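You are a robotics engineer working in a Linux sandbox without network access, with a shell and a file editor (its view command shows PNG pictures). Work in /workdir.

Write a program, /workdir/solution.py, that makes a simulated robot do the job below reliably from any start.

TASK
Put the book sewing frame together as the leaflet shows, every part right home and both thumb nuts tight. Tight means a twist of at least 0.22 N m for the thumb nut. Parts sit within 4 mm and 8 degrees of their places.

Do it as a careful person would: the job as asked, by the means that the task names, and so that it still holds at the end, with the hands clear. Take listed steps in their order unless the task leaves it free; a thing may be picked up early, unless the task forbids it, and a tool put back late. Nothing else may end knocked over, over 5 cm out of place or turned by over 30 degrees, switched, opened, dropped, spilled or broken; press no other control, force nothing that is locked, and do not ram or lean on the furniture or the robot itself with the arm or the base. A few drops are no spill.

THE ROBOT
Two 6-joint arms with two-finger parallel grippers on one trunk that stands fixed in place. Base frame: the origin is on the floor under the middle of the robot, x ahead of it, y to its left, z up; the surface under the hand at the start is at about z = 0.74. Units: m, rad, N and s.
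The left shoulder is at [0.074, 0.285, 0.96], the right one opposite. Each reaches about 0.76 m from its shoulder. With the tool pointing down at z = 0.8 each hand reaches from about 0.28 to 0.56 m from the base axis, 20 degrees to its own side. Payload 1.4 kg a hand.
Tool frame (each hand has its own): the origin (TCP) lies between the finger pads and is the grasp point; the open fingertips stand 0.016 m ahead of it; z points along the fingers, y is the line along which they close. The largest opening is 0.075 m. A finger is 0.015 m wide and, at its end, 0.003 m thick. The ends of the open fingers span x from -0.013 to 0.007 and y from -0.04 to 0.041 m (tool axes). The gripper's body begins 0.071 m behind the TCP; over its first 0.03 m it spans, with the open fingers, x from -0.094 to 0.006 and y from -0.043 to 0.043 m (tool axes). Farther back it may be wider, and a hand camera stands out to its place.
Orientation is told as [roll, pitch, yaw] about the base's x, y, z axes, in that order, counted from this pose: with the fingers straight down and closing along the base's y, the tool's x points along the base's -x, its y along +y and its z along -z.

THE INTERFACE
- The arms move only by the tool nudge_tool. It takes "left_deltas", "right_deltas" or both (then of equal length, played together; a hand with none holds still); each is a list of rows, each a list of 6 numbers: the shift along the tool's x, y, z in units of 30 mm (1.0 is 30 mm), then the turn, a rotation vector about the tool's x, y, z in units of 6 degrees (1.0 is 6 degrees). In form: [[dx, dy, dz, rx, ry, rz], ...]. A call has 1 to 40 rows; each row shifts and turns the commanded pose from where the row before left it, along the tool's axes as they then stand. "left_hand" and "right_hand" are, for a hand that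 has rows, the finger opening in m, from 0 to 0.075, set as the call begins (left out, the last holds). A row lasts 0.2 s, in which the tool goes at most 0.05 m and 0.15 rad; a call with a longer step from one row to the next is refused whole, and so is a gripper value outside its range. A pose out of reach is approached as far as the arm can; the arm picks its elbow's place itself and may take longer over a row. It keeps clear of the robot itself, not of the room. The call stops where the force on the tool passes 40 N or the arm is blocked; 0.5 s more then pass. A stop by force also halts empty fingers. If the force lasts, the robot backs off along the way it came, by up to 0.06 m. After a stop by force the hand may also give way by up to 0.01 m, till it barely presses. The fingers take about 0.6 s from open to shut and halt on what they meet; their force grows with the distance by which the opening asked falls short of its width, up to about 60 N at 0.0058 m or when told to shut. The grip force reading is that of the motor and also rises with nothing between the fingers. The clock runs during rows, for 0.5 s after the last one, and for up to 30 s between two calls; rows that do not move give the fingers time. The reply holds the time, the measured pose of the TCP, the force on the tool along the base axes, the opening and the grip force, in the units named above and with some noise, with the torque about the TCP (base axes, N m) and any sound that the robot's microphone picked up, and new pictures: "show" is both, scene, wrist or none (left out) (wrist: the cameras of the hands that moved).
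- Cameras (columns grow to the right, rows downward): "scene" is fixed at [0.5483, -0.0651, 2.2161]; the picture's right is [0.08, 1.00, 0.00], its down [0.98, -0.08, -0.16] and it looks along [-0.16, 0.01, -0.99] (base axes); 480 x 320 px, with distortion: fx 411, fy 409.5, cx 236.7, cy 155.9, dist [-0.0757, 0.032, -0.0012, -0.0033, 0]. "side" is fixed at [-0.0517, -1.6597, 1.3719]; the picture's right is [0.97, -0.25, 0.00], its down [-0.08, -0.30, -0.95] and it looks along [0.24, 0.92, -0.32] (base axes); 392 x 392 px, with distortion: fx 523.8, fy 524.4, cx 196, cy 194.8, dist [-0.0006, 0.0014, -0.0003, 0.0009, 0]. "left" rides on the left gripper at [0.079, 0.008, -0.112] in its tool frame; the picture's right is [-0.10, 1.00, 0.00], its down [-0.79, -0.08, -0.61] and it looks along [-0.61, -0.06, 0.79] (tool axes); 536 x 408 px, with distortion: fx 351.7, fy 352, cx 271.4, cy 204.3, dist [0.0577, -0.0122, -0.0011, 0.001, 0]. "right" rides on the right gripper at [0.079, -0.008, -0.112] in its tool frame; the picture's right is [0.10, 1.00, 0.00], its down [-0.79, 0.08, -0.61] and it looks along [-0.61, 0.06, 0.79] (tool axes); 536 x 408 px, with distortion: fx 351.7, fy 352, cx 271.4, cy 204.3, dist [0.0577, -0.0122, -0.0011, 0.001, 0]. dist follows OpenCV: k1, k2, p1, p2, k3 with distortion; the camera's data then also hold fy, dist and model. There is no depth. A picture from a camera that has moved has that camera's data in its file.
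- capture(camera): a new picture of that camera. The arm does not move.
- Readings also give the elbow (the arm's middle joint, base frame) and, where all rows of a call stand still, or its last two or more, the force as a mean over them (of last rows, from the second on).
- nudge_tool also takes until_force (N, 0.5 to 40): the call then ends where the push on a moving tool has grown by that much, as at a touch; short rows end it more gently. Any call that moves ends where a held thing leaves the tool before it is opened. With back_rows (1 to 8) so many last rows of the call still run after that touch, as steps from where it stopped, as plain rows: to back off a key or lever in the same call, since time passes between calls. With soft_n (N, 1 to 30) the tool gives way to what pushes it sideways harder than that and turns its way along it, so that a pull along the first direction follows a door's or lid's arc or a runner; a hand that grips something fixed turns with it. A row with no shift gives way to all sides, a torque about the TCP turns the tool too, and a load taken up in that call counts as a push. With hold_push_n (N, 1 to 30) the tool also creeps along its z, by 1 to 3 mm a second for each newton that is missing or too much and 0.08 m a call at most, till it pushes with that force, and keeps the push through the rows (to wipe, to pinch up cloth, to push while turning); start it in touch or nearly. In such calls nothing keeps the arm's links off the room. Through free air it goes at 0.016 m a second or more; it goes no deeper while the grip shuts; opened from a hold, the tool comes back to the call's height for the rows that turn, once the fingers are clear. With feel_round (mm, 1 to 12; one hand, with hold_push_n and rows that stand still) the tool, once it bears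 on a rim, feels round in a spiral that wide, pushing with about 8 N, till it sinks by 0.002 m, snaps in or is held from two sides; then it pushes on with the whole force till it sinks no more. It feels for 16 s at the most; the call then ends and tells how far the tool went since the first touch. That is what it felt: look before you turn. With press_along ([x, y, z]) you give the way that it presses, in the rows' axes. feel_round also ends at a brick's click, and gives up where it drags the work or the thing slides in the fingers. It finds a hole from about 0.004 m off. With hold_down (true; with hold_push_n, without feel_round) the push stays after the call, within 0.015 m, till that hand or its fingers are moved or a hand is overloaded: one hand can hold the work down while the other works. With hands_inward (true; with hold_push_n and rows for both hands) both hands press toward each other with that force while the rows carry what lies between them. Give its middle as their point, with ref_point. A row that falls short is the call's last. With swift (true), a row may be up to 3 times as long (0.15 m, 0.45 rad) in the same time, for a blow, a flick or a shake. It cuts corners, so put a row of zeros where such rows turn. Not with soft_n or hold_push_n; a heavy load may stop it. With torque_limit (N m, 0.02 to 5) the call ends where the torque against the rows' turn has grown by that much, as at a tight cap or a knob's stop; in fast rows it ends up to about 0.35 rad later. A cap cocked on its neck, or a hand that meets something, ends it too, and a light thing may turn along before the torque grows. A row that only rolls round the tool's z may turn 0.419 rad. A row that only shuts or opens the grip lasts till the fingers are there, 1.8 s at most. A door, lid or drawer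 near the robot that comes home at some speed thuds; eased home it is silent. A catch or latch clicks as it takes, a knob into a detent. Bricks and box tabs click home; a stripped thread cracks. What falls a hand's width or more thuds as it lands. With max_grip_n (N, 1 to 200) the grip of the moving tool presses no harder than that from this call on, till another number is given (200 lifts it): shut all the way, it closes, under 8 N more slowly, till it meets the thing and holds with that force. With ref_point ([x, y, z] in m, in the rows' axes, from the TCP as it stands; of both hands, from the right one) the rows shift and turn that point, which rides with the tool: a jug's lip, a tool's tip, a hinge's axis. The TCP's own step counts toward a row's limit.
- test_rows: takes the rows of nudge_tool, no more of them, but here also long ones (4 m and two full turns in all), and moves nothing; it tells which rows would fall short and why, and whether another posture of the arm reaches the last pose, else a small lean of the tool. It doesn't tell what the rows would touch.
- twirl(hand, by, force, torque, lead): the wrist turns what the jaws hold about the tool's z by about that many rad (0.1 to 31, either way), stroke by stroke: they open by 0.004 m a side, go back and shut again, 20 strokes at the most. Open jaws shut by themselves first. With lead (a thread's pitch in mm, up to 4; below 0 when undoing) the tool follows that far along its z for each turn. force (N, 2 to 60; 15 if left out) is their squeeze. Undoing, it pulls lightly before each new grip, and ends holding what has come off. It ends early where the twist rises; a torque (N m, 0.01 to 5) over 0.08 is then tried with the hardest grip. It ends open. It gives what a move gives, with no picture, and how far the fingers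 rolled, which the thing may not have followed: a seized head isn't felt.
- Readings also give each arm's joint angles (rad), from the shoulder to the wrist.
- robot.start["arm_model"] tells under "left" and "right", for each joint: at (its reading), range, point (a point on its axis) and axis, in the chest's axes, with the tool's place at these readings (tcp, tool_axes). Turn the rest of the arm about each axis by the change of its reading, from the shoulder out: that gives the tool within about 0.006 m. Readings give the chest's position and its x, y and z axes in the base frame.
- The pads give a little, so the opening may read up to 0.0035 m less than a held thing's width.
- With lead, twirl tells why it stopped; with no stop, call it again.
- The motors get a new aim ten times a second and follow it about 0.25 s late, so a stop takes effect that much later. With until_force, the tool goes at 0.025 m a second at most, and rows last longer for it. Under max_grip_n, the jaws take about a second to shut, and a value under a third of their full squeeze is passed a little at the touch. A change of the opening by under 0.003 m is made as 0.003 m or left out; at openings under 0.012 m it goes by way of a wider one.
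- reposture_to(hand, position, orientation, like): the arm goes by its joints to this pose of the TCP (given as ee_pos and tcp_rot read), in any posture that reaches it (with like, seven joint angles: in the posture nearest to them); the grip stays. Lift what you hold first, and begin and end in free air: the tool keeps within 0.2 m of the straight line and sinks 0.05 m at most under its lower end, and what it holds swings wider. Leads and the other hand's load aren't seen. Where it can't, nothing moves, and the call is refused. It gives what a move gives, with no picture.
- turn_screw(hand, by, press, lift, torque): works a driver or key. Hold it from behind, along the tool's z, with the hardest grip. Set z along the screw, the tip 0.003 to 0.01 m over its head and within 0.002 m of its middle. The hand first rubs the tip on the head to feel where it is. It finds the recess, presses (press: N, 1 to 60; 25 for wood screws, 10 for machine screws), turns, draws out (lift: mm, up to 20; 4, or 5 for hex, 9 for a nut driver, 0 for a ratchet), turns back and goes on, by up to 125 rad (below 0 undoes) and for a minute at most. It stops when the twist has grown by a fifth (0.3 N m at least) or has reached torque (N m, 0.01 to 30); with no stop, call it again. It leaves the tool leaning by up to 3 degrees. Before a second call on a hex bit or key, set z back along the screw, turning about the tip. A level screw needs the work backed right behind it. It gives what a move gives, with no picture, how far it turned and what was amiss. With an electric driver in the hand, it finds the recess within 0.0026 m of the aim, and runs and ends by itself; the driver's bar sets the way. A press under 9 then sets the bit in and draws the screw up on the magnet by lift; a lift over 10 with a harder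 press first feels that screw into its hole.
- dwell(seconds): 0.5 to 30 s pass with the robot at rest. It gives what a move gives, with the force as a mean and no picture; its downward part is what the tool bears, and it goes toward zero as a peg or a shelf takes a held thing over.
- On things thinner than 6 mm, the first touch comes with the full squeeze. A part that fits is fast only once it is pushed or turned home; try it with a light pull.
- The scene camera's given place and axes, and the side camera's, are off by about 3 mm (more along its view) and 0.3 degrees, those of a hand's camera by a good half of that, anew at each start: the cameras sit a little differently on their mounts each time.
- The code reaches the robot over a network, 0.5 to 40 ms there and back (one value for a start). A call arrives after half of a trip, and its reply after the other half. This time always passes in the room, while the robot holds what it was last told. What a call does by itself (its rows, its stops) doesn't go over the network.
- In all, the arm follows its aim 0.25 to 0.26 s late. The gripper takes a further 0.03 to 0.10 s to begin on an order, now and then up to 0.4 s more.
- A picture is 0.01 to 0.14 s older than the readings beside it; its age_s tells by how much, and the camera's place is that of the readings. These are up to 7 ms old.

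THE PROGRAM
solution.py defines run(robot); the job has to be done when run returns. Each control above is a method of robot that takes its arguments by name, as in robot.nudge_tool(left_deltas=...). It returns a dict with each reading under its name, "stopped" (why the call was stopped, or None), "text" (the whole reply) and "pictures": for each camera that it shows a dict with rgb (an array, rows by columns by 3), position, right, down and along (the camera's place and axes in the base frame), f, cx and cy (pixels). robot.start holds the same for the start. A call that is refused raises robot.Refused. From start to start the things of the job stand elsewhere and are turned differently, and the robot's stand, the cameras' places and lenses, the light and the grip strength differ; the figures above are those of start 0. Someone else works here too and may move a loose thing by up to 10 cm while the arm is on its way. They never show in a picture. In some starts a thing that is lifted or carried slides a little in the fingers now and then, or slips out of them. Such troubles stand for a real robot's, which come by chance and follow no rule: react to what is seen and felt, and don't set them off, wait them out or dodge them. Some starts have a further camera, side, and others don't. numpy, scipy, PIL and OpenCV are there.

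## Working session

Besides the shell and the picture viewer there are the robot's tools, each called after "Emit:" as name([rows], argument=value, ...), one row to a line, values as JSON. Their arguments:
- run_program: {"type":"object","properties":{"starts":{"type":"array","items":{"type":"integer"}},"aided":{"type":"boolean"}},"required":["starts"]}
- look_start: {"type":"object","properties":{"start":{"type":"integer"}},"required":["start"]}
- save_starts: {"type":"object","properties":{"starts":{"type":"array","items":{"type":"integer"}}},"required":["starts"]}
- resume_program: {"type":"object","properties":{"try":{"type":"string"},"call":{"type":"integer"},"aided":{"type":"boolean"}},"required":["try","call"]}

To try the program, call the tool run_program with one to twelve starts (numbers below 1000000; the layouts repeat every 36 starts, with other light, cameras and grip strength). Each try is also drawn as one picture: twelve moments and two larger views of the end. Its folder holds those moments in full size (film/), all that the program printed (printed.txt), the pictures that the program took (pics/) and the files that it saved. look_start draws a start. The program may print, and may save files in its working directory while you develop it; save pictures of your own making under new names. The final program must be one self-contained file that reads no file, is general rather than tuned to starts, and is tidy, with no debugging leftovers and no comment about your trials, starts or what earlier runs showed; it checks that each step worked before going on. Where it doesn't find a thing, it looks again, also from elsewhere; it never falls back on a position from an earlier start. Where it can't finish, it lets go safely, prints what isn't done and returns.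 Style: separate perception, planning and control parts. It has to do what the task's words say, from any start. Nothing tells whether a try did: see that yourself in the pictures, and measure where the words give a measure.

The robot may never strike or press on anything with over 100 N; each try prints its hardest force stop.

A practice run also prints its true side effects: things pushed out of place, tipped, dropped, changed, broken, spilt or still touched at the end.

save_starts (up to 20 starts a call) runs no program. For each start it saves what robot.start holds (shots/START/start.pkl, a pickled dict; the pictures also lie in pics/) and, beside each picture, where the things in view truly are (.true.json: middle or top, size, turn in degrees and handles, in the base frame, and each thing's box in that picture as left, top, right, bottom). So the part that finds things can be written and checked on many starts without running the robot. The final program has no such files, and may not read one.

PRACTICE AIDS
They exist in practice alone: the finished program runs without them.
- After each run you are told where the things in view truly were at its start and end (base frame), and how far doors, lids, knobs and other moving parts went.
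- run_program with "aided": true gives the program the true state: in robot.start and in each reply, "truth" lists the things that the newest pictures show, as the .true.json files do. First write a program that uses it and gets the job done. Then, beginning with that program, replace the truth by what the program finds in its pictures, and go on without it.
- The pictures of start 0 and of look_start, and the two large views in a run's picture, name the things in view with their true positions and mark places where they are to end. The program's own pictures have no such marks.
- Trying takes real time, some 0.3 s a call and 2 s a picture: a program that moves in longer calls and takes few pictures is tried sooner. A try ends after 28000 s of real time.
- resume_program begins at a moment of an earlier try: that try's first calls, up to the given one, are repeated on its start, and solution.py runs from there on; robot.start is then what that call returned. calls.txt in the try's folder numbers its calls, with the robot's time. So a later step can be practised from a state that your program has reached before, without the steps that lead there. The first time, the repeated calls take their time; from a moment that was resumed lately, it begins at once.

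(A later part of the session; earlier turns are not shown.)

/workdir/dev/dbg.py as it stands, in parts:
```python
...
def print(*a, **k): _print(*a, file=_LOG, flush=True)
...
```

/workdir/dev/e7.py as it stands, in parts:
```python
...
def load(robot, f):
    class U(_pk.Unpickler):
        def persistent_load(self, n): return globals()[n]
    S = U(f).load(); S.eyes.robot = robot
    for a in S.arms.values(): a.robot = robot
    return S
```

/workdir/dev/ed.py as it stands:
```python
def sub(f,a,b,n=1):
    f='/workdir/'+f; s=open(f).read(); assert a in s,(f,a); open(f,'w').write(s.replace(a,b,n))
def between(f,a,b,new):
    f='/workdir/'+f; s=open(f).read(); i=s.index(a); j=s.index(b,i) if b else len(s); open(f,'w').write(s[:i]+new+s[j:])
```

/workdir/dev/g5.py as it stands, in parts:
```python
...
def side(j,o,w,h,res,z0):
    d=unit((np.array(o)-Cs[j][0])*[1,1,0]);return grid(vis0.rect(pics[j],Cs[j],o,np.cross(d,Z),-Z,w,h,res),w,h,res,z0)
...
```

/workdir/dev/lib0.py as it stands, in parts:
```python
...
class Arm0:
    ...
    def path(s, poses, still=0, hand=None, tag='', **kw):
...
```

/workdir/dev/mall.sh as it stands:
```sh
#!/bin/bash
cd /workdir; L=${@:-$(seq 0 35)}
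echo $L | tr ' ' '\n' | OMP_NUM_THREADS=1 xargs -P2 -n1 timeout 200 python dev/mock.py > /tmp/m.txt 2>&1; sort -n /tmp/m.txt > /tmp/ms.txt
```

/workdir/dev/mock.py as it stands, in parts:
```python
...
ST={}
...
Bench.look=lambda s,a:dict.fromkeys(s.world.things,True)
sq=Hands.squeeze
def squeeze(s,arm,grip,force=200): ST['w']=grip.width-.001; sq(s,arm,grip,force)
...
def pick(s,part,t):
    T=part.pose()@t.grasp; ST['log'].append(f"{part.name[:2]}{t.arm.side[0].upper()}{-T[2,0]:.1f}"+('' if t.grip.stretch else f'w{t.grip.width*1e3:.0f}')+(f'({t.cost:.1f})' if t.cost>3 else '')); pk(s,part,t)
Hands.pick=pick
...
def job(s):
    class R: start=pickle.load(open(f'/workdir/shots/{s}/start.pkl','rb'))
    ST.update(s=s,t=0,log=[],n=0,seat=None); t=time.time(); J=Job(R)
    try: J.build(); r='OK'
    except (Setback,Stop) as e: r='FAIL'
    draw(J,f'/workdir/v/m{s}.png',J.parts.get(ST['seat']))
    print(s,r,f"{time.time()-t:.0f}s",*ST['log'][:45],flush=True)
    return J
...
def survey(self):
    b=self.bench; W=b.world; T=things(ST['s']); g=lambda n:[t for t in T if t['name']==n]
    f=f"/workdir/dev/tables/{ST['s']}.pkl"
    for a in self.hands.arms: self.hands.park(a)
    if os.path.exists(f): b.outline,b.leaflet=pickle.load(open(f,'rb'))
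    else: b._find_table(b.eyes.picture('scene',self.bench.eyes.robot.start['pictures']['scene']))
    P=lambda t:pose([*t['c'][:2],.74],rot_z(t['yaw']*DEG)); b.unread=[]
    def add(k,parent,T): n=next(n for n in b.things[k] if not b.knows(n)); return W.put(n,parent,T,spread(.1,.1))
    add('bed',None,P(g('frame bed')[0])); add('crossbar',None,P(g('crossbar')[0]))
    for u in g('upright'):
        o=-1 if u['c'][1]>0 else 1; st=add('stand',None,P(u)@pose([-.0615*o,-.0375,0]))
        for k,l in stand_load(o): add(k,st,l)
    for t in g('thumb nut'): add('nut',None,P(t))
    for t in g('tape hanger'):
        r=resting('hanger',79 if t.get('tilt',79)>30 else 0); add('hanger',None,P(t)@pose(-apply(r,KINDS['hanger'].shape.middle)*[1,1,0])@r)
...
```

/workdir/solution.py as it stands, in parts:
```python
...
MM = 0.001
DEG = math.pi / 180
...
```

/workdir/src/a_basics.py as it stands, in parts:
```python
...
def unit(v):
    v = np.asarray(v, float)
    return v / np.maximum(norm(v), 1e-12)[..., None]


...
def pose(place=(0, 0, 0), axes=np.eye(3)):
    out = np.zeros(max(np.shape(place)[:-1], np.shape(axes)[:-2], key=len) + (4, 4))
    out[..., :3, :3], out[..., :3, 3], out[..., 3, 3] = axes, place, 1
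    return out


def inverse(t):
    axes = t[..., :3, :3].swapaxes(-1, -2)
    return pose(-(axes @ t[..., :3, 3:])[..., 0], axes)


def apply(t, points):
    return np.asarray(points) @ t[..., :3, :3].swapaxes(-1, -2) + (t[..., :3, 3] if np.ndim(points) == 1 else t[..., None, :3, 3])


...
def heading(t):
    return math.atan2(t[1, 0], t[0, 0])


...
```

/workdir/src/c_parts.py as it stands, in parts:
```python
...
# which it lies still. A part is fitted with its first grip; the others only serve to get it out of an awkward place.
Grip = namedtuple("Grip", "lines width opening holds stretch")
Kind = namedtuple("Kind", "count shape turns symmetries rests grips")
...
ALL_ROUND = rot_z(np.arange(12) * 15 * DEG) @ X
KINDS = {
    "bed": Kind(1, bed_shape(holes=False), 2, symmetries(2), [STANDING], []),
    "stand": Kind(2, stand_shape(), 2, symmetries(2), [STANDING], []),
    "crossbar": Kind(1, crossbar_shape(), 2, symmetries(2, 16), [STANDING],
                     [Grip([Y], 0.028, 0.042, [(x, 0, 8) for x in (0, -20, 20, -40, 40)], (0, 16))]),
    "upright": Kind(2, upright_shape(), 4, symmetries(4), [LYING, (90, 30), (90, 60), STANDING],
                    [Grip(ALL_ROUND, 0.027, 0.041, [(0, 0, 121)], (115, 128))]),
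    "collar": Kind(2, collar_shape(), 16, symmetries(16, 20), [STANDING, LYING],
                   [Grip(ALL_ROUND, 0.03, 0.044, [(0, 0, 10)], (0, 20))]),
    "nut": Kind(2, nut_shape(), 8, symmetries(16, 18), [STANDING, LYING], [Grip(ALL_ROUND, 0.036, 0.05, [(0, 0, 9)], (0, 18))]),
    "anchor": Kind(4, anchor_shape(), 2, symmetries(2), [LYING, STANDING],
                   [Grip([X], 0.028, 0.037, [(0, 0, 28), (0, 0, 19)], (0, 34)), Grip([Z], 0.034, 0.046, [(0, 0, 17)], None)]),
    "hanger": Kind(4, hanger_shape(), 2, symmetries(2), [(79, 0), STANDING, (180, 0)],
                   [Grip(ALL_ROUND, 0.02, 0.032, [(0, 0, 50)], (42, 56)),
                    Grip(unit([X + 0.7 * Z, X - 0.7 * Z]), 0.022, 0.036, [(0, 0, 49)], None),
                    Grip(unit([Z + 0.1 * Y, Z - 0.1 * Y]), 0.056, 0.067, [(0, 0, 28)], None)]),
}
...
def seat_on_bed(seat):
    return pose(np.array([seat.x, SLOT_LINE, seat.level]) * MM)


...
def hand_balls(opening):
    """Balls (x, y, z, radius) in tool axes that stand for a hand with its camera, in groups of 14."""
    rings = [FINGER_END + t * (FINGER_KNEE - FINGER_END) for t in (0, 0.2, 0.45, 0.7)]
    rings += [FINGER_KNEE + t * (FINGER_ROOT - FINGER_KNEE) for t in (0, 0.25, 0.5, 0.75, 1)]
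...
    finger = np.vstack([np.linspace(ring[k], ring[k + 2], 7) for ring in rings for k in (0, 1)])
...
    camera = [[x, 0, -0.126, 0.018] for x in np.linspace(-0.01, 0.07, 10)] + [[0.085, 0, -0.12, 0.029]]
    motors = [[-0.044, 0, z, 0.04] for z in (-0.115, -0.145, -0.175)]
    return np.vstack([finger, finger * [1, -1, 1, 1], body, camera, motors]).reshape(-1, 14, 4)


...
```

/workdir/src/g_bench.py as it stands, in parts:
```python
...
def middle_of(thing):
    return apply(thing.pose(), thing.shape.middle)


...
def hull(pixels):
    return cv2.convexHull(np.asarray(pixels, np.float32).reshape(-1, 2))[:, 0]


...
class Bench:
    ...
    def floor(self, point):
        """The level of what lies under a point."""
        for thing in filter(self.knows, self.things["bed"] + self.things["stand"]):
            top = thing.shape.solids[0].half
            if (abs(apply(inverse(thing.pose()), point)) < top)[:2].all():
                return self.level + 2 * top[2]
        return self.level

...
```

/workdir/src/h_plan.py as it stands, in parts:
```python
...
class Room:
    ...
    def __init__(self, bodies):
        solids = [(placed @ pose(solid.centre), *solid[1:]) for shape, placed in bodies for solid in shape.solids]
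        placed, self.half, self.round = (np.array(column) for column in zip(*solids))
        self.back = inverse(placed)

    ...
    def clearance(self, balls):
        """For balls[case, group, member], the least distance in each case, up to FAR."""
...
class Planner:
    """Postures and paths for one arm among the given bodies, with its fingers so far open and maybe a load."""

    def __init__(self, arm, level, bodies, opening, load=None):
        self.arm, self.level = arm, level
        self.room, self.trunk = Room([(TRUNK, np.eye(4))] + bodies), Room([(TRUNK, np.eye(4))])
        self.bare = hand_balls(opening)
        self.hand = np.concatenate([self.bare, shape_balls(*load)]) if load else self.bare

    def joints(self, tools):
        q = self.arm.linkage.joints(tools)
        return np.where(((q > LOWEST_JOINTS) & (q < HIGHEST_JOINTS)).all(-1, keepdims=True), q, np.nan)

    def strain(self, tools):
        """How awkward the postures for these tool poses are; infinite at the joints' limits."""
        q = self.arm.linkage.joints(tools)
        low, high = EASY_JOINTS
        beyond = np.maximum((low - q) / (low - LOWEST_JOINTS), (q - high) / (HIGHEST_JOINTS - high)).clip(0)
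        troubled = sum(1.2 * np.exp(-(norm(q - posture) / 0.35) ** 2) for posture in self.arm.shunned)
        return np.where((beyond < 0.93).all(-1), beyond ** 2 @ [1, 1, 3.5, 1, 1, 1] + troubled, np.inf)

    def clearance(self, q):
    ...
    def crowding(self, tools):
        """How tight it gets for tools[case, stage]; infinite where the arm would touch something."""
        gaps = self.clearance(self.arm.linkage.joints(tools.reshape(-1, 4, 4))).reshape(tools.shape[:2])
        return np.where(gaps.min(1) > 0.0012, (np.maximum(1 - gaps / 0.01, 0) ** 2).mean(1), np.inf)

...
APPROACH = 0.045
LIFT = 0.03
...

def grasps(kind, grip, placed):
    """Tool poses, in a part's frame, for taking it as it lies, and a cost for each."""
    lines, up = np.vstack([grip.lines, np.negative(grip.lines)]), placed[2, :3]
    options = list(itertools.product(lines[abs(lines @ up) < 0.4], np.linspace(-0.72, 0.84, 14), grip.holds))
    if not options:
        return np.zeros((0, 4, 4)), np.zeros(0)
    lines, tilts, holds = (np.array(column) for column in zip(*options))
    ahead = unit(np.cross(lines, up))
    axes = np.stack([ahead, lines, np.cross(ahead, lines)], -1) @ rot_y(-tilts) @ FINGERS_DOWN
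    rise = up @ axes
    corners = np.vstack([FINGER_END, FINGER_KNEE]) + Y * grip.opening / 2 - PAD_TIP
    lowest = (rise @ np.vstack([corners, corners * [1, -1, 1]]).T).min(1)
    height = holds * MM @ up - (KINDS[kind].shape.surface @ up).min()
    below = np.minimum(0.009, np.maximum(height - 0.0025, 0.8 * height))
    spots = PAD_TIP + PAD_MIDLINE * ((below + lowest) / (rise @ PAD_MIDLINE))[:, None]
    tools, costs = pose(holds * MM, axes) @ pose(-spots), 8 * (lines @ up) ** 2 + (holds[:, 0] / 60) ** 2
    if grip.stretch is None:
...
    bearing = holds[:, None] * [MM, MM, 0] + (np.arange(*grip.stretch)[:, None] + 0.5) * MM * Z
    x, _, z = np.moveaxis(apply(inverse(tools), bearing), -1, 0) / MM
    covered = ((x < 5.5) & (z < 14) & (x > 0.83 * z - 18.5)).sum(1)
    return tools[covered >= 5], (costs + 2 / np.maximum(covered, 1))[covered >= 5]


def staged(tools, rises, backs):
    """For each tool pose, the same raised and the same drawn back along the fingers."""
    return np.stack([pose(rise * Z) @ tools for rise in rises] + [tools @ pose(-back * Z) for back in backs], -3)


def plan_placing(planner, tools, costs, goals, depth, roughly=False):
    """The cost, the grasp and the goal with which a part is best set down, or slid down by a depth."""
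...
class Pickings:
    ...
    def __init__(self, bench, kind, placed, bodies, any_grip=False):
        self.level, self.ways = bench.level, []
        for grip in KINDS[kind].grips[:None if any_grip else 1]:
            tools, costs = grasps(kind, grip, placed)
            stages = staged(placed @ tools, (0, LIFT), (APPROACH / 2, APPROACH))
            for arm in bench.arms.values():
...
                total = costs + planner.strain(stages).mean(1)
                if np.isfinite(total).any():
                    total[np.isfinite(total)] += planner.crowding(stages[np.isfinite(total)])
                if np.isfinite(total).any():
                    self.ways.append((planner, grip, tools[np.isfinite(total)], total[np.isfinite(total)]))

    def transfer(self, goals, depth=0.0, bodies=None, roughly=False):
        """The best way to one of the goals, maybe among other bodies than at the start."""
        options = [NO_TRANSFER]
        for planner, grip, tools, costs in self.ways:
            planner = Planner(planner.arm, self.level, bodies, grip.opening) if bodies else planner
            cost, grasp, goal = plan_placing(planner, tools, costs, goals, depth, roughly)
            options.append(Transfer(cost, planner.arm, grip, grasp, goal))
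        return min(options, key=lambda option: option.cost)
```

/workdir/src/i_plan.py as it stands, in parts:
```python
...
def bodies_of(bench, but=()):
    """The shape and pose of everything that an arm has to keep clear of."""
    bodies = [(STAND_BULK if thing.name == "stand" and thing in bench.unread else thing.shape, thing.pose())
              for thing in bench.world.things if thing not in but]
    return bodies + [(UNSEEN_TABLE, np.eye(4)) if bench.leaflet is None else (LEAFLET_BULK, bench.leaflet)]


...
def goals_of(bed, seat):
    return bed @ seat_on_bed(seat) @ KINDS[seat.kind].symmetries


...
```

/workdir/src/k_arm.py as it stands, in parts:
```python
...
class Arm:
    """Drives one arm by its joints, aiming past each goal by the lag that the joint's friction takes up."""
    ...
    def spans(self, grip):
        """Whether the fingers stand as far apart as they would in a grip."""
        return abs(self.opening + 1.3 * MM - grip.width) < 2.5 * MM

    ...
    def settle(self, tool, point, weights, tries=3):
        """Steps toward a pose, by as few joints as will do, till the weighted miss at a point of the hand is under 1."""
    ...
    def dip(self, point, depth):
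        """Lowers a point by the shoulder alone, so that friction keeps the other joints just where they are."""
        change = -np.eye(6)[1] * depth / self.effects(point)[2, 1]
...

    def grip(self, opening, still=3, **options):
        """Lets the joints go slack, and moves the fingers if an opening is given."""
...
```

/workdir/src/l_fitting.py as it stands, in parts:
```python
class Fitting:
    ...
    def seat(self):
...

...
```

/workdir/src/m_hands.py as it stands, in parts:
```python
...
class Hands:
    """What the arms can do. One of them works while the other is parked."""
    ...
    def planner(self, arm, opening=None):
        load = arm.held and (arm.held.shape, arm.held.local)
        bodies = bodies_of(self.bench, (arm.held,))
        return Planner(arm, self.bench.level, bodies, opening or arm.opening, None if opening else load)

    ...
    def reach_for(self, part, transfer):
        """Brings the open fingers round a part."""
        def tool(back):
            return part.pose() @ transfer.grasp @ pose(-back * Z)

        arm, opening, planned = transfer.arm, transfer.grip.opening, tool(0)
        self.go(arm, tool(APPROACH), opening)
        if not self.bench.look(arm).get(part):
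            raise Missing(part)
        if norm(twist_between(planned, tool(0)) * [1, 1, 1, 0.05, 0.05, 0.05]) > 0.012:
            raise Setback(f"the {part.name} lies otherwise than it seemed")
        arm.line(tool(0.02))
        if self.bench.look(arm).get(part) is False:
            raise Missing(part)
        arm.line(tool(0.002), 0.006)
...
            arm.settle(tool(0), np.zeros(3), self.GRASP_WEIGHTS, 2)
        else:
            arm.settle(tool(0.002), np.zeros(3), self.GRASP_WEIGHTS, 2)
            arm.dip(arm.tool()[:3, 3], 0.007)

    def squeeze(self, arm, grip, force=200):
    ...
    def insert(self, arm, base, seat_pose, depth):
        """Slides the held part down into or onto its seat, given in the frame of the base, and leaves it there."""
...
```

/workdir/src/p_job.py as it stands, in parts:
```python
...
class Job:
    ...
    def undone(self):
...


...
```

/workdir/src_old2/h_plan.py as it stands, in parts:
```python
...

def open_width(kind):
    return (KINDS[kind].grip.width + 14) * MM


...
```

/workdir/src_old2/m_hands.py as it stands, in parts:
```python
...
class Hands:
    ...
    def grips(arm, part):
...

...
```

View /workdir/v/a.png

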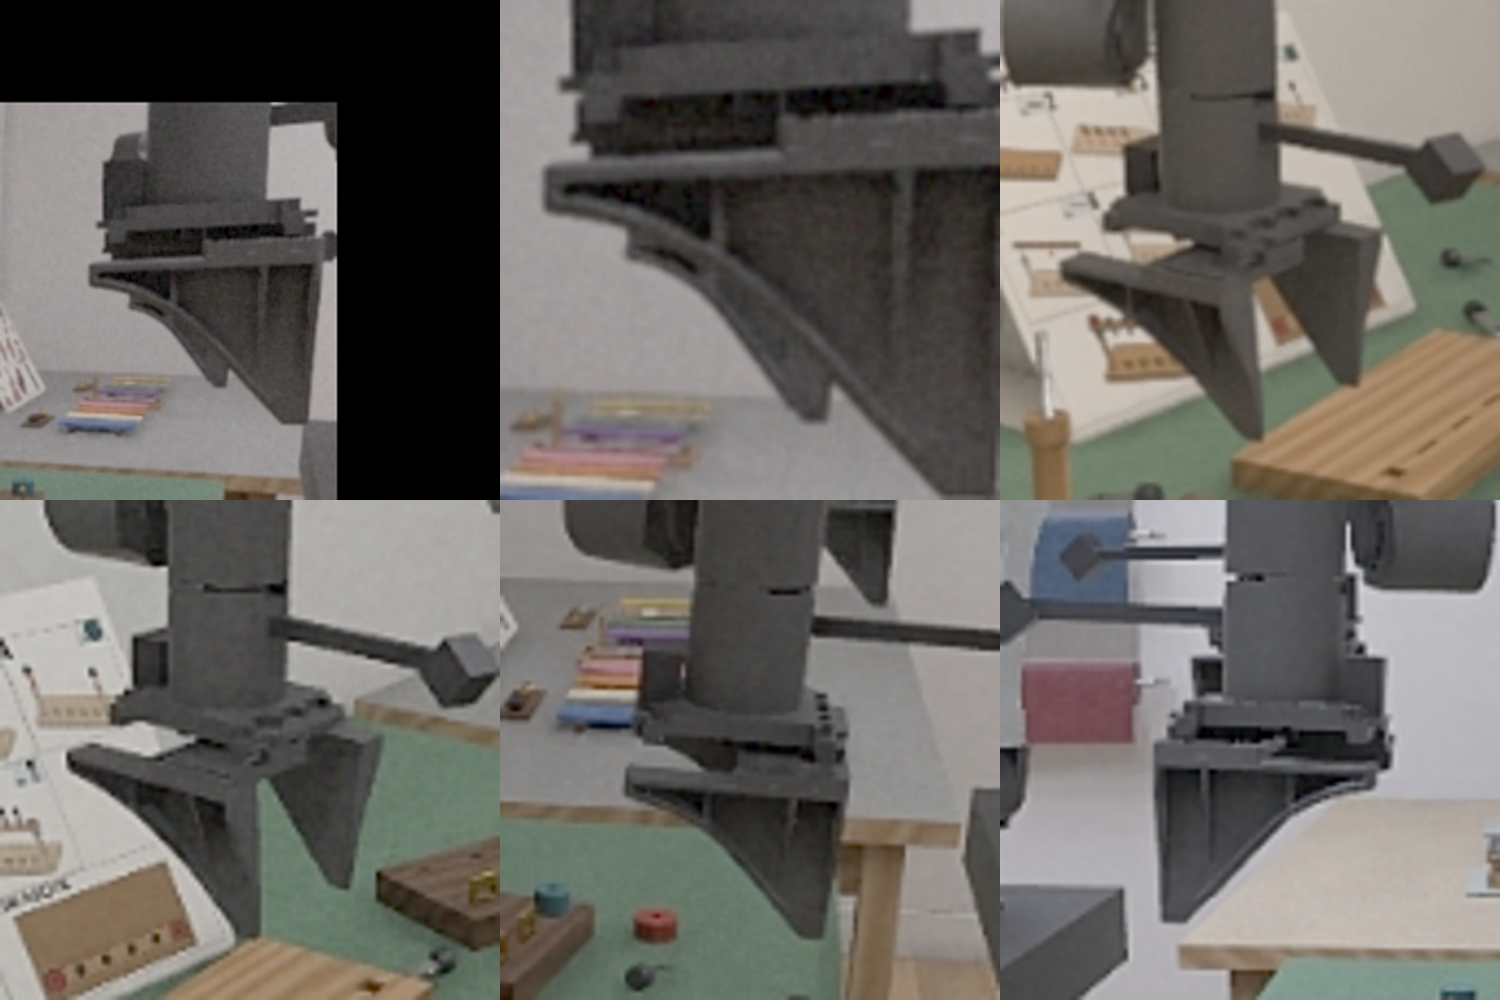

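```bash
cd /workdir/dev; cat > /tmp/p3.py <<'EOF'
from ed import *
import re,glob
sub('src/c_parts.py','"lines width holds stretch"','"lines width opening holds stretch"')
s=open('/workdir/src/c_parts.py').read()
for a,b in (('Grip([Y], 28,','Grip([Y], 0.028, 0.042,'),('ALL_ROUND, 27,','ALL_ROUND, 0.027, 0.041,'),('ALL_ROUND, 30,','ALL_ROUND, 0.03, 0.044,'),('ALL_ROUND, 36,','ALL_ROUND, 0.036, 0.05,'),
 ('Grip([X], 28,','Grip([X], 0.028, 0.037,'),('Grip([Z], 34,','Grip([Z], 0.034, 0.046,'),('ALL_ROUND, 20,','ALL_ROUND, 0.02, 0.032,'),('Z]), 22,','Z]), 0.022, 0.036,'),('Y]), 56,','Y]), 0.056, 0.067,')):
    assert a in s,a; s=s.replace(a,b)
open('/workdir/src/c_parts.py','w').write(s)
between('src/c_parts.py','    finger = np.vstack([np.linspace(ring','    camera = ','''    rings[-1] = rings[-1] - np.outer([0, 0, 1, 1], 0.016 * X)
    finger = np.vstack([np.linspace(ring[k], ring[k + 2], 7) for ring in rings for k in (0, 1)])
    radii = 0.1 * np.maximum(-finger[:, 2] - 0.012, 0)
    finger = np.column_stack([finger + np.outer(opening / 2 - radii * (finger[:, 1] > 0), Y), radii])
    body = [[x, y, -0.08, 0.021] for x in np.linspace(-0.08, -0.008, 4) for y in np.linspace(-0.024, 0.024, 7)]
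''')
between('src/h_plan.py','def open_width','def grasps','')
for f in glob.glob('/workdir/src/*.py'):
    s=open(f).read(); s=re.sub(r'open_width\(([\w.]+)\)',r'\1.opening',s); open(f,'w').write(s)
sub('src/h_plan.py','0.02 * grip.width','20 * grip.width')
sub('src/k_arm.py','self.opening + (1.3 - grip.width) * MM','self.opening + 1.3 * MM - grip.width')
sub('src/m_hands.py','grip.width < 50','grip.width < 0.05')
sub('dev/mock.py','grip.width*MM','grip.width'); sub('dev/mock.py','w{t.grip.width}','w{t.grip.width*1e3:.0f}')
EOF
PYTHONPATH=. python /tmp/p3.py; cd ..; cat > dev/t9.py <<'EOF'
import sys; L=[int(a) for a in sys.argv[1:]]; sys.argv=sys.argv[:1]
exec(open('/workdir/dev/mock.py').read())
def why(J,seat):
    b=J.bench; part=J.parts[seat]; k=part.name; bodies=bodies_of(b,(part,))
    print(k,middle_of(part),heading(part.pose())/DEG,'seat',(b.bed.pose()@seat_on_bed(seat))[:3,3])
    for g in KINDS[k].grips:
      tools,costs=grasps(k,g,part.pose())
      for arm in b.arms.values():
        if not len(tools): continue
        P=Planner(arm,b.level,bodies,g.opening); st=staged(part.pose()@tools,(0,LIFT),(APPROACH/2,APPROACH))
        s=P.strain(st); ok=np.flatnonzero(np.isfinite(s[:,0]))
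        for i in ok[::-1][::max(1,len(ok)//8)][:8]:
            q=arm.linkage.joints(st[i]); print('   ',arm.side[0],g.width,'tilt %.2f'%-st[i,0,2,0],s[i].round(1),(P.clearance(np.nan_to_num(q))*1e3).round(),[round(float(plan_placing(P,tools[i:i+1],np.zeros(1),goals_of(b.bed.pose(),seat),seat.depth*MM,r)[0]),1) for r in (1,0)])
for s in L:
    J=job(s)
    if J.undone(): why(J,ST['seat'])
EOF
OMP_NUM_THREADS=1 python dev/t9.py 9 13 14
```

```text
9 FAIL 9s [-0.03 -0.03] -0.0 [0.37 0.04] haL0.2> ~ anL0.1 anR0.0 anR0.1 anL0.0 ~ upL0.1 ~ upR0.1 ~ ~ coR0.2 ~ coL0.2 crL0.4 nuL-0.1 [l 0.0 222] nuR0.2 [r 0.0 222] haR-0.2 !!the hanger cannot be taken where it lies
hanger [ 0.2  -0.16  0.75] -166.0 seat [0.36 0.01 0.87]
    l 0.02 tilt 0.45 [0. 0. 0. 0.] [-26. -26. -23. -21.] [1.3, 1.3]
    l 0.02 tilt 0.23 [0. 0. 0. 0.] [-18. -19. -14.  -9.] [1.8, 1.9]
    l 0.02 tilt 0.00 [0.8 0.9 0.9 1.1] [-12. -12.  -5.   2.] [inf, inf]
    l 0.02 tilt 0.74 [0. 0. 0. 0.] [-56. -56. -61. -67.] [inf, inf]
    l 0.02 tilt 0.56 [0. 0. 0. 0.] [-51. -51. -55. -59.] [inf, inf]
    l 0.02 tilt 0.35 [0. 0. 0. 0.] [-45. -46. -48. -47.] [inf, inf]
    l 0.02 tilt 0.12 [0.1 0.2 0.1 0.1] [-39. -39. -40. -39.] [inf, inf]
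    l 0.02 tilt -0.12 [2.2 2.7 2.9 inf] [-33. -33. -33. -32.] [inf, inf]
    r 0.02 tilt 0.00 [2.5 1.9 2.3 1.9] [-84. -76. -86. -71.] [inf, inf]
    r 0.02 tilt -0.45 [0. 0. 0. 0.] [-74. -76. -85. -93.] [0.4, 0.5]
    r 0.02 tilt -0.12 [1.  0.8 0.7 0.5] [-12. -12.  -4.   4.] [inf, inf]
    r 0.02 tilt -0.55 [1.1 1.1 0.7 0.4] [ -9. -10.  -5.  12.] [inf, inf]
    r 0.02 tilt 0.12 [0. 0. 0. 0.] [-35. -35. -27. -19.] [inf, inf]
    r 0.02 tilt -0.34 [0. 0. 0. 0.] [-55. -57. -53. -49.] [0.3, 0.4]
    r 0.02 tilt 0.24 [2.7 2.  2.4 1.9] [-55. -53. -54. -41.] [inf, inf]
    r 0.02 tilt -0.24 [0. 0. 0. 0.] [-65. -65. -67. -68.] [0.6, inf]
    l 0.022 tilt 0.74 [0.1 0.1 0.1 0.1] [ -96.  -91. -111.  -93.] [inf, inf]
    l 0.022 tilt 0.56 [0. 0. 0. 0.] [-81. -80. -92. -85.] [inf, inf]
    l 0.022 tilt 0.35 [0. 0. 0. 0.] [-78. -61. -71. -66.] [inf, inf]
    l 0.022 tilt 0.12 [0.3 0.4 0.4 0.4] [-53. -42. -47. -51.] [inf, inf]
    l 0.022 tilt -0.12 [3.1 inf inf inf] [-34. -28. -27.  40.] [inf, inf]
    l 0.022 tilt 0.66 [0.1 0.1 0.1 0.1] [-26. -19. -17.  -4.] [inf, inf]
    l 0.022 tilt 0.46 [0. 0. 0. 0.] [-40. -29. -28. -14.] [inf, inf]
    l 0.022 tilt 0.24 [0.1 0.1 0.1 0.1] [-52. -39. -43. -28.] [inf, inf]
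    r 0.022 tilt 0.46 [3.2 2.6 2.8 inf] [-90. -69. -81. -79.] [inf, inf]
    r 0.022 tilt -0.35 [1.7 1.4 1.4 1. ] [-20. -14.  -8.  -3.] [inf, inf]
    r 0.022 tilt -0.56 [0.3 0.3 0.1 0. ] [-10. -12.  -2.   9.] [inf, inf]
    r 0.022 tilt 0.56 [3.2 2.7 inf inf] [-62. -40. -42. -28.] [inf, inf]
    r 0.022 tilt -0.24 [1.9 1.5 1.6 1.2] [-101.  -97. -108.  -93.] [0.9, inf]
    r 0.022 tilt -0.46 [0.3 0.3 0.2 0.1] [ -93. -112. -111. -114.] [0.7, inf]
    r 0.022 tilt -0.66 [0.1 0.1 0.1 0.1] [-109. -104. -104. -113.] [inf, inf]
    r 0.022 tilt 0.12 [0.8 0.5 0.6 0.4] [-31. -31. -29. -28.] [inf, inf]
    l 0.056 tilt 0.66 [3.5 inf inf inf] [-14.  -8. -14.  40.] [inf, inf]
    l 0.056 tilt 0.35 [1.2 1.5 1.6 2.3] [-58. -37. -36. -16.] [inf, inf]
    l 0.056 tilt 0.00 [0.8 1.  1.  1.3] [-94. -70. -77. -52.] [inf, inf]
    l 0.056 tilt -0.35 [1.  1.2 1.3 1.8] [-112. -101. -112.  -94.] [inf, inf]
    l 0.056 tilt -0.66 [2.9 3.1 inf inf] [ -96. -110. -113.   40.] [inf, inf]
    l 0.056 tilt 0.56 [1.3 1.6 1.8 2.6] [-80. -80. -91. -73.] [inf, inf]
    l 0.056 tilt 0.24 [0.8 1.  1.  1.4] [-64. -34. -43. -37.] [inf, inf]
    l 0.056 tilt -0.12 [1.1 1.2 1.3 1.8] [-33.  -3. -11.  10.] [inf, inf]
    r 0.056 tilt 0.12 [2.8 2.  2.5 2. ] [-52. -22. -30. -22.] [inf, inf]
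    r 0.056 tilt 0.00 [1.  0.7 0.8 0.5] [-42. -12. -19.  -5.] [inf, inf]
    r 0.056 tilt -0.12 [0.1 0.  0.  0. ] [-33.  -3. -11.   0.] [inf, inf]
    r 0.056 tilt -0.24 [0. 0. 0. 0.] [-26. -19. -27. -27.] [inf, inf]
    r 0.056 tilt -0.35 [0. 0. 0. 0.] [-34. -41. -47. -44.] [inf, inf]
    r 0.056 tilt -0.46 [0. 0. 0. 0.] [-44. -46. -46. -45.] [inf, inf]
    r 0.056 tilt -0.56 [0. 0. 0. 0.] [-47. -46. -36. -26.] [inf, inf]
    r 0.056 tilt -0.66 [0. 0. 0. 0.] [-41. -37. -27. -30.] [inf, inf]
13 FAIL 2s [0. 0.] -0.0 [0.45 0.17] haL0.4(4.7)> haL0.5> anL0.2 anL0.4 !!the anchor cannot be taken where it lies
anchor [ 0.34 -0.2   0.77] -75.99853724076642 seat [0.47 0.1  0.75]
    r 0.028 tilt 0.56 [2.8 2.  inf inf] [ -2.   6.  -6. -19.] [0.4, inf]
    r 0.028 tilt 0.46 [0.9 0.5 1.  1.1] [-2. 14.  4. -6.] [1.2, inf]
    r 0.028 tilt 0.35 [0. 0. 0. 0.] [-2. 20. 16. 11.] [inf, inf]
    r 0.028 tilt 0.24 [0. 0. 0. 0.] [-2. 10.  8. 21.] [inf, inf]
    r 0.028 tilt 0.12 [0. 0. 0. 0.] [-2.  5.  5. 14.] [inf, inf]
    r 0.028 tilt 0.00 [0. 0. 0. 0.] [-2.  5.  4.  7.] [inf, inf]
    r 0.028 tilt -0.12 [0. 0. 0. 0.] [-2.  5.  4.  5.] [inf, inf]
    r 0.028 tilt -0.24 [0. 0. 0. 0.] [-2.  3.  3.  5.] [inf, inf]
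14 OK 8s [-0.06  0.  ] -0.3 [0.41 0.04] haR0.7w22(4.9)> haL0.7w56(7.7)> crL0.2> anL0.5 anR0.4 anR0.4 anL0.4 upL0.6 upR0.5 coR0.4 coL0.4 crL0.5 nuL0.6 [l 0.0 222] nuR0.4 [r 0.2 172] haR0.6w56(6.7)> haR-0.2 haR0.0 haL-0.4 haL-0.5
```

```bash
cd /workdir; python - <<'EOF'
import sys; sys.path.insert(0,'dev')
from ed import *
sub('dev/t9.py',"for i in ok[::-1][::max(1,len(ok)//8)][:8]:","for i in sorted(ok,key=lambda i:-P.clearance(np.nan_to_num(arm.linkage.joints(st[i]))).min())[:3]:")
sub('dev/t9.py',"s[i].round(1),","'lean %.2f'%st[i,0,2,1],q[0],s[i].round(1),")
EOF
OMP_NUM_THREADS=1 python dev/t9.py 9
```

```text
9 FAIL 9s [-0.03 -0.03] -0.0 [0.37 0.04] haL0.2> ~ anL0.1 anR0.0 anR0.1 anL0.0 ~ upL0.1 ~ upR0.1 ~ ~ coR0.2 ~ coL0.2 crL0.4 nuL-0.1 [l 0.0 222] nuR0.2 [r 0.0 222] haR-0.2 !!the hanger cannot be taken where it lies
hanger [ 0.2  -0.16  0.75] -166.0 seat [0.36 0.01 0.87]
    l 0.02 tilt -0.12 lean -0.25 [-1.2   1.32  0.61  1.38  0.26  0.12] [ 3. inf inf inf] [ -9. -10.  -2.  40.] [inf, inf]
    l 0.02 tilt 0.00 lean -0.25 [-1.19  1.1   1.    1.08  0.27  0.1 ] [0.8 0.9 0.9 1.1] [-12. -12.  -5.   2.] [inf, inf]
    l 0.02 tilt 0.12 lean -0.25 [-1.19  0.96  1.27  0.83  0.28  0.07] [0.2 0.2 0.2 0.2] [-15. -15.  -9.  -3.] [2.1, inf]
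    r 0.02 tilt -0.64 lean -0.25 [ 0.14  0.63  2.55  0.36 -0.67  1.36] [0.9 1.1 0.6 0.3] [-9. -9. -8. -2.] [inf, inf]
    r 0.02 tilt -0.55 lean -0.25 [ 0.21  0.54  2.58  0.35 -0.57  1.46] [1.1 1.1 0.7 0.4] [ -9. -10.  -5.  12.] [inf, inf]
    r 0.02 tilt -0.45 lean -0.25 [ 0.29  0.46  2.58  0.37 -0.48  1.55] [1.2 1.1 0.8 0.4] [ -7. -11.  -1.  10.] [inf, inf]
    l 0.022 tilt 0.74 lean -0.11 [-1.09  0.68  2.01 -0.12  0.67  0.6 ] [0.1 0.1 0.1 0.1] [-19. -16. -10.   3.] [inf, inf]
    l 0.022 tilt 0.66 lean -0.11 [-1.12  0.69  1.91  0.08  0.58  0.64] [0.1 0.1 0.1 0.1] [-26. -19. -17.  -4.] [inf, inf]
    l 0.022 tilt 0.56 lean -0.11 [-1.15  0.72  1.79  0.26  0.5   0.66] [0. 0. 0. 0.] [-33. -24. -23. -10.] [inf, inf]
    r 0.022 tilt -0.66 lean 0.11 [ 1.    0.98  1.71  1.19  0.07 -0.25] [0.  0.  0.1 0.3] [-4. -5.  4. 13.] [0.0, inf]
    r 0.022 tilt -0.56 lean 0.11 [ 0.98  0.86  1.84  1.06  0.04 -0.27] [0. 0. 0. 0.] [-7. -7.  1. 10.] [0.1, inf]
    r 0.022 tilt -0.46 lean 0.11 [ 0.97  0.75  1.96  0.93  0.02 -0.28] [0. 0. 0. 0.] [-11. -11.  -3.   4.] [0.2, inf]
    l 0.056 tilt -0.46 lean 0.09 [-1.05  1.34  0.68  1.37  0.45 -1.25] [2.6 3.  inf inf] [ -4.  -2. -12. -11.] [inf, inf]
    l 0.056 tilt 0.66 lean -0.09 [-1.11  1.27  0.72  1.45  0.69  1.86] [3.5 inf inf inf] [-14.  -8. -14.  40.] [inf, inf]
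    l 0.056 tilt -0.35 lean 0.09 [-1.08  1.26  0.8   1.29  0.34 -1.3 ] [1.7 2.1 2.4 inf] [-19.   4.   3.  10.] [inf, inf]
    r 0.056 tilt -0.34 lean 0.29 [ 0.46  0.56  2.23  0.67 -0.34  0.09] [0. 0. 0. 0.] [-11. -13.  -8.  -2.] [inf, inf]
    r 0.056 tilt -0.63 lean 0.29 [ 0.46  0.93  1.8   1.12 -0.36 -0.04] [0.  0.  0.  0.1] [-17. -11.  -8. -16.] [inf, inf]
    r 0.056 tilt -0.54 lean 0.29 [ 0.46  0.8   1.95  0.97 -0.36  0.  ] [0. 0. 0. 0.] [-17. -16.  -7.  -4.] [inf, inf]
```

```bash
cd /workdir/dev; cat > /tmp/p4.py <<'EOF'
from ed import *
sub('src/c_parts.py','Grip(unit([X + 0.7 * Z, X - 0.7 * Z]), 0.022, 0.036,','Grip(ASKEW, 0.022, 0.034,')
sub('src/c_parts.py','KINDS = {','ASKEW = unit(list(itertools.product([1], (-0.2, 0.2), (-0.9, -0.5, 0.5, 0.9))))\nKINDS = {')
sub('src/h_plan.py','''        return tools, costs + 2 + 20 * grip.width''','''        return tools[spots[:, 2] < 0.018], (costs + 2 + 20 * grip.width)[spots[:, 2] < 0.018]''')
sub('src/m_hands.py','''        if middle_of(part)[2] - self.bench.floor(middle_of(part)) > 0.004 and transfer.grip.width < 0.05:
            arm.settle(tool(0), np.zeros(3), self.GRASP_WEIGHTS, 2)
        else:
            arm.settle(tool(0.002), np.zeros(3), self.GRASP_WEIGHTS, 2)
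            arm.dip(arm.tool()[:3, 3], 0.007)
''','''        arm.settle(tool(0.0005), np.zeros(3), self.GRASP_WEIGHTS, 2)
        shallow = apply(inverse(transfer.grasp), np.array(transfer.grip.holds) * MM)[:, 2].min() > 0.011
        if shallow and middle_of(part)[2] - self.bench.floor(middle_of(part)) < 0.0085:
            arm.dip(arm.tool()[:3, 3], 0.004)
''')
sub('dev/mock.py',"    P=lambda t:pose([*t","    if ST['s'] in (13,30) and not os.path.exists(f): b.outline=hull([[.2,-.6],[.2,.8],[.9,.8],[.9,-.6]]).astype(float); b.leaflet=pose([.7,.1,.74])\n    P=lambda t:pose([*t")
EOF
PYTHONPATH=. python /tmp/p4.py; cd ..; dev/mall.sh; grep -c OK /tmp/ms.txt; grep -v OK /tmp/ms.txt;  grep OK /tmp/ms.txt | awk '{n=gsub(/>/,">"); printf "%s:%s/%d ",$1,$3,n}'
```

```text
29
0 FAIL 8s [0. 0.] 0.0 [ 0.4 -0.1] anR0.1 anR0.2 anL0.4 anL0.4 upL0.4 upR0.1 ~ ~ coR0.2 ~ coL0.4 crR0.4 nuL0.4 [l 0.2 172] nuR0.2 ~ [r 0.0 222] haR-0.2 haR-0.4 haL-0.3 !!the hanger cannot be fitted as it is held
2 FAIL 9s [-0.06  0.  ] 0.0 [ 0.39 -0.01] haR0.6> haL0.7(3.9)> crR0.2> anR0.4 anR0.4 anL0.2 anL0.4 upL0.4 upR0.5 ~ coR0.2 coL0.2 crL0.5 nuL0.2 [l 0.0 222] nuR0.2 [r 0.0 222] !!the hanger cannot be taken where it lies
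12 FAIL 10s [-0.06  0.  ] -0.3 [0.4  0.02] haR0.7> haR0.7> haL0.5> anL0.4 anR0.2 anR0.2 anL0.4 upL0.4 upR0.1 ~ coR0.2 coL0.2 crR0.6 nuL0.2 [l 0.0 222] nuR0.4 [r 0.0 229] haR-0.3 haR-0.4 haL0.4 !!the hanger cannot be fitted as it is held
14 FAIL 8s [-0.06  0.  ] -0.3 [0.41 0.04] haR0.6w56(5.2)> haL0.6w22(6.5)> crL0.2> ~ anL0.5 anR0.4 anR0.4 anL0.4 upL0.6 upR0.5 coR0.4 coL0.4 crL0.5 nuL0.6 [l 0.0 222] nuR0.4 [r 0.2 172] !!the hanger cannot be taken where it lies
16 FAIL 7s [0. 0.] 0.0 [ 0.43 -0.01] haL0.1> anR0.4 anR0.4 anL0.4 anL0.4 upL0.2 ~ upR0.4 ~ coR0.4 coL0.4 crR0.6 nuR0.7 [l 0.2 179] nuL0.7 [r 0.2 186] haR-0.3 !!the hanger cannot be fitted as it is held
25 FAIL 11s [-0.09  0.03] 0.0 [ 0.38 -0.01] crR0.2> anL0.5 anL0.2 anR0.1 anR0.1 upR0.1 ~ upL0.1 ~ ~ coL0.2 ~ coR0.2 crR0.5 nuR0.2 [r 0.0 222] nuR0.7 [l 0.0 222] haL-0.3 haL-0.5 !!the hanger cannot be fitted as it is held
35 FAIL 8s [-0.12 -0.03] 0.2 [0.41 0.  ] crR0.5> anR0.7 anR0.4 anL0.2 anL0.4 upL0.2 upR0.5 ~ coR0.4 coL0.2 crR0.6 nuL0.1 [l 0.0 229] nuR0.7 [r 0.2 186] haR-0.5 !!the hanger cannot be taken where it lies
1:12s/3 3:9s/2 4:7s/2 5:10s/3 6:13s/5 7:13s/4 8:14s/5 9:13s/3 10:11s/4 11:15s/7 13:8s/1 15:13s/4 17:10s/4 18:10s/3 19:11s/1 20:12s/5 21:9s/2 22:10s/2 23:11s/3 24:6s/0 26:12s/4 27:12s/4 28:11s/4 29:8s/2 30:8s/1 31:10s/4 32:11s/3 33:12s/3 34:11s/2 
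```

```bash
cd /workdir/dev; cat > /tmp/p5.py <<'EOF'
from ed import *
sub('src/c_parts.py','[[x, 0, -0.126, 0.018] for x in np.linspace(-0.01, 0.07, 10)] + [[0.085, 0, -0.12, 0.029]]','[[x, 0, -0.124, 0.016] for x in np.linspace(-0.01, 0.07, 9)] + [[0.086, y, -0.121, 0.022] for y in (-0.008, 0.008)]')
sub('src/h_plan.py','def grasps(kind, grip, placed):','def grasps(kind, grip, placed, step=0.12):')
sub('src/h_plan.py','np.linspace(-0.72, 0.84, 14)','np.arange(-0.72, 0.9, step)')
between('src/h_plan.py','''        self.level, self.ways = bench.level, []''','    def transfer','''        self.level, self.ways = bench.level, []
        for grip in KINDS[kind].grips[:None if any_grip else 1]:
            tools, costs = grasps(kind, grip, placed, 0.12 if abs(placed[2, 2]) > 0.9 and len(grip.lines) > 1 else 0.04)
            stages = staged(placed @ tools, (0, LIFT), (APPROACH / 2, APPROACH))
            for arm in bench.arms.values():
                planner = Planner(arm, self.level, bodies, grip.opening)
                total = costs + planner.strain(stages).mean(1)
                able = total < 2 + min((way[-1].min() for way in self.ways if way[1] is not grip), default=np.inf)
                if able.any():
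                    total[able] += planner.crowding(stages[able])
                    able &= np.isfinite(total)
                if able.any():
                    self.ways.append((planner, grip, tools[able], total[able]))

''')
sub('src/h_plan.py','''    def __init__(self, arm, level, bodies, opening, load=None):
        self.arm, self.level = arm, level
''','''    def __init__(self, arm, level, bodies, opening, load=None, reserve=0.08):
        self.arm, self.level, self.reserve = arm, level, reserve
''')
sub('src/h_plan.py','(beyond < 0.93)','(beyond < 1 - self.reserve)')
sub('src/h_plan.py','gaps.min(1) > 0.0012','gaps.min(1) > 0.03 * self.reserve - 0.001')
sub('src/m_hands.py','None if opening else load)','None if opening else load, reserve=0.005)')
sub('dev/mock.py',"sq=Hands.squeeze","dp=Arm.dip; Arm.dip=lambda s,p,d:dp(s,p,d if s.held else .0015)\nsq=Hands.squeeze")
EOF
PYTHONPATH=. python /tmp/p5.py; cd ..; dev/mall.sh 0 2 12 14 16 25 35; cat /tmp/ms.txt | cut -c1-100,200-400
```

```text
0 OK 9s [0. 0.] 0.0 [ 0.4 -0.1] anR0.2 anR0.3 anL0.4 anL0.4 upL0.4 upR0.1 ~ ~ coR0.2 ~ coL0.4 crR0.4
2 OK 15s [-0.06  0.  ] 0.0 [ 0.39 -0.01] haR0.6w56(7.2)> haR0.6> haL0.8(3.7)> crR0.2> anR0.4 anR0.3 R-0.5 haL0.5 haL-0.5
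12 OK 14s [-0.06  0.  ] -0.3 [0.4  0.02] haR0.7> haR0.7> haL0.4> anL0.4 anR0.3 anR0.3 anL0.3 upL0.4 5
14 OK 14s [-0.06  0.  ] -0.3 [0.41 0.04] haR0.7w22(7.1)> haR0.6w56(5.0)> haL0.6w22(6.4)> crL0.2> ~ a haR-0.5 haR0.0 haL-0.4 haL-0.5
16 OK 12s [0. 0.] 0.0 [ 0.43 -0.01] haL0.1> anR0.3 anR0.3 anL0.4 anL0.3 upL0.2 ~ upR0.4 ~ coR0.4 coL
25 OK 18s [-0.09  0.03] 0.0 [ 0.38 -0.01] crR0.2> anL0.5 anL0.3 anR0.2 anR0.2 upR0.1 ~ upL0.1 ~ ~ co
35 OK 18s [-0.12 -0.03] 0.2 [0.41 0.  ] haL0.4> crR0.4> anR0.6 anR0.3 anL0.2 anL0.3 upL0.2 upR0.5 ~ 
```

```bash
cd /workdir; grep -n -A14 'def save' dev/e7.py; head -5 runs/024*/calls.txt | cut -c1-200; tail -3 runs/023*/calls.txt | cut -c1-150; python - <<'EOF'
import json
for t in json.load(open('/workdir/shots/0/pics/000_scene.true.json'))['things']: print({k:v for k,v in t.items() if k!='box'})
EOF
```

```text
57:def save(S):
58-    r = S.eyes.robot
59-    for a in S.arms.values(): a.robot = None
60-    S.eyes.robot = None
61-    import types, sys
62-    class P(_pk.Pickler):
63-        def persistent_id(self, o): return o.__name__ if isinstance(o, type) and globals().get(o.__name__) is o else None
64-    P(open('state.pkl', 'wb')).dump(S)
65-def load(robot, f):
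66-    class U(_pk.Unpickler):
67-        def persistent_load(self, n): return globals()[n]
68-    S = U(f).load(); S.eyes.robot = robot
69-    for a in S.arms.values(): a.robot = robot
70-    return S
1 0.9 s reposture_to
2 1.6 s reposture_to
3 5.1 s nudge_tool
4 5.1 s capture
5 6.8 s nudge_tool
278 386.8 s capture
279 393.8 s nudge_tool
280 393.8 s capture
{'name': 'frame bed', 'centre': [0.442, -0.095, 0.753], 'size': [0.32, 0.15, 0.026], 'yaw': -86.0, 'tilt': 0, 'foot_top_z': [0.74, 0.766]}
{'name': 'tape hanger', 'centre': [0.265, 0.285, 0.747], 'size': [0.02, 0.02, 0.056], 'yaw': 130.0, 'tilt': 80, 'foot_top_z': [0.731, 0.763]}
{'name': 'tape anchor', 'centre': [0.356, 0.252, 0.773], 'size': [0.028, 0.004, 0.034], 'yaw': -106.0, 'tilt': 0, 'foot_top_z': [0.756, 0.79]}
{'name': 'tape hanger', 'centre': [0.214, 0.211, 0.747], 'size': [0.02, 0.02, 0.056], 'yaw': 85.0, 'tilt': 79, 'foot_top_z': [0.732, 0.762]}
{'name': 'tape anchor', 'centre': [0.331, -0.401, 0.773], 'size': [0.028, 0.004, 0.034], 'yaw': -102.0, 'tilt': 0, 'foot_top_z': [0.756, 0.79]}
{'name': 'tape hanger', 'centre': [0.51, -0.385, 0.747], 'size': [0.02, 0.02, 0.056], 'yaw': 166.0, 'tilt': 79, 'foot_top_z': [0.732, 0.762]}
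{'name': 'tape anchor', 'centre': [0.344, -0.342, 0.773], 'size': [0.028, 0.004, 0.034], 'yaw': -102.0, 'tilt': 0, 'foot_top_z': [0.756, 0.79]}
{'name': 'tape hanger', 'centre': [0.327, -0.184, 0.747], 'size': [0.02, 0.02, 0.056], 'yaw': 2.0, 'tilt': 79, 'foot_top_z': [0.732, 0.762]}
{'name': 'upright', 'centre': [0.461, 0.349, 0.84], 'size': [0.027, 0.027, 0.18], 'yaw': -106.0, 'tilt': 0, 'foot_top_z': [0.75, 0.93]}
{'name': 'height collar', 'centre': [0.391, 0.368, 0.778], 'size': [0.03, 0.03, 0.02], 'yaw': -106.0, 'tilt': 0, 'foot_top_z': [0.768, 0.788]}
{'name': 'upright', 'centre': [0.392, -0.477, 0.84], 'size': [0.027, 0.027, 0.18], 'yaw': -102.0, 'tilt': 0, 'foot_top_z': [0.75, 0.93]}
{'name': 'height collar', 'centre': [0.32, -0.462, 0.778], 'size': [0.03, 0.03, 0.02], 'yaw': -102.0, 'tilt': 0, 'foot_top_z': [0.768, 0.788]}
{'name': 'crossbar', 'centre': [0.258, -0.063, 0.748], 'size': [0.304, 0.028, 0.016], 'yaw': -89.0, 'tilt': 0, 'foot_top_z': [0.74, 0.756]}
{'name': 'thumb nut', 'centre': [0.312, 0.136, 0.749], 'size': [0.036, 0.036, 0.018], 'yaw': 53.0, 'tilt': 0, 'foot_top_z': [0.74, 0.758]}
{'name': 'thumb nut', 'centre': [0.505, -0.3, 0.749], 'size': [0.036, 0.036, 0.018], 'yaw': 89.0, 'tilt': 0, 'foot_top_z': [0.74, 0.758]}
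{'name': 'parts stand', 'centre': [0.368, -0.409, 0.754], 'size': [0.18, 0.125, 0.028], 'yaw': -102.0, 'tilt': 0, 'foot_top_z': [0.74, 0.768]}
```

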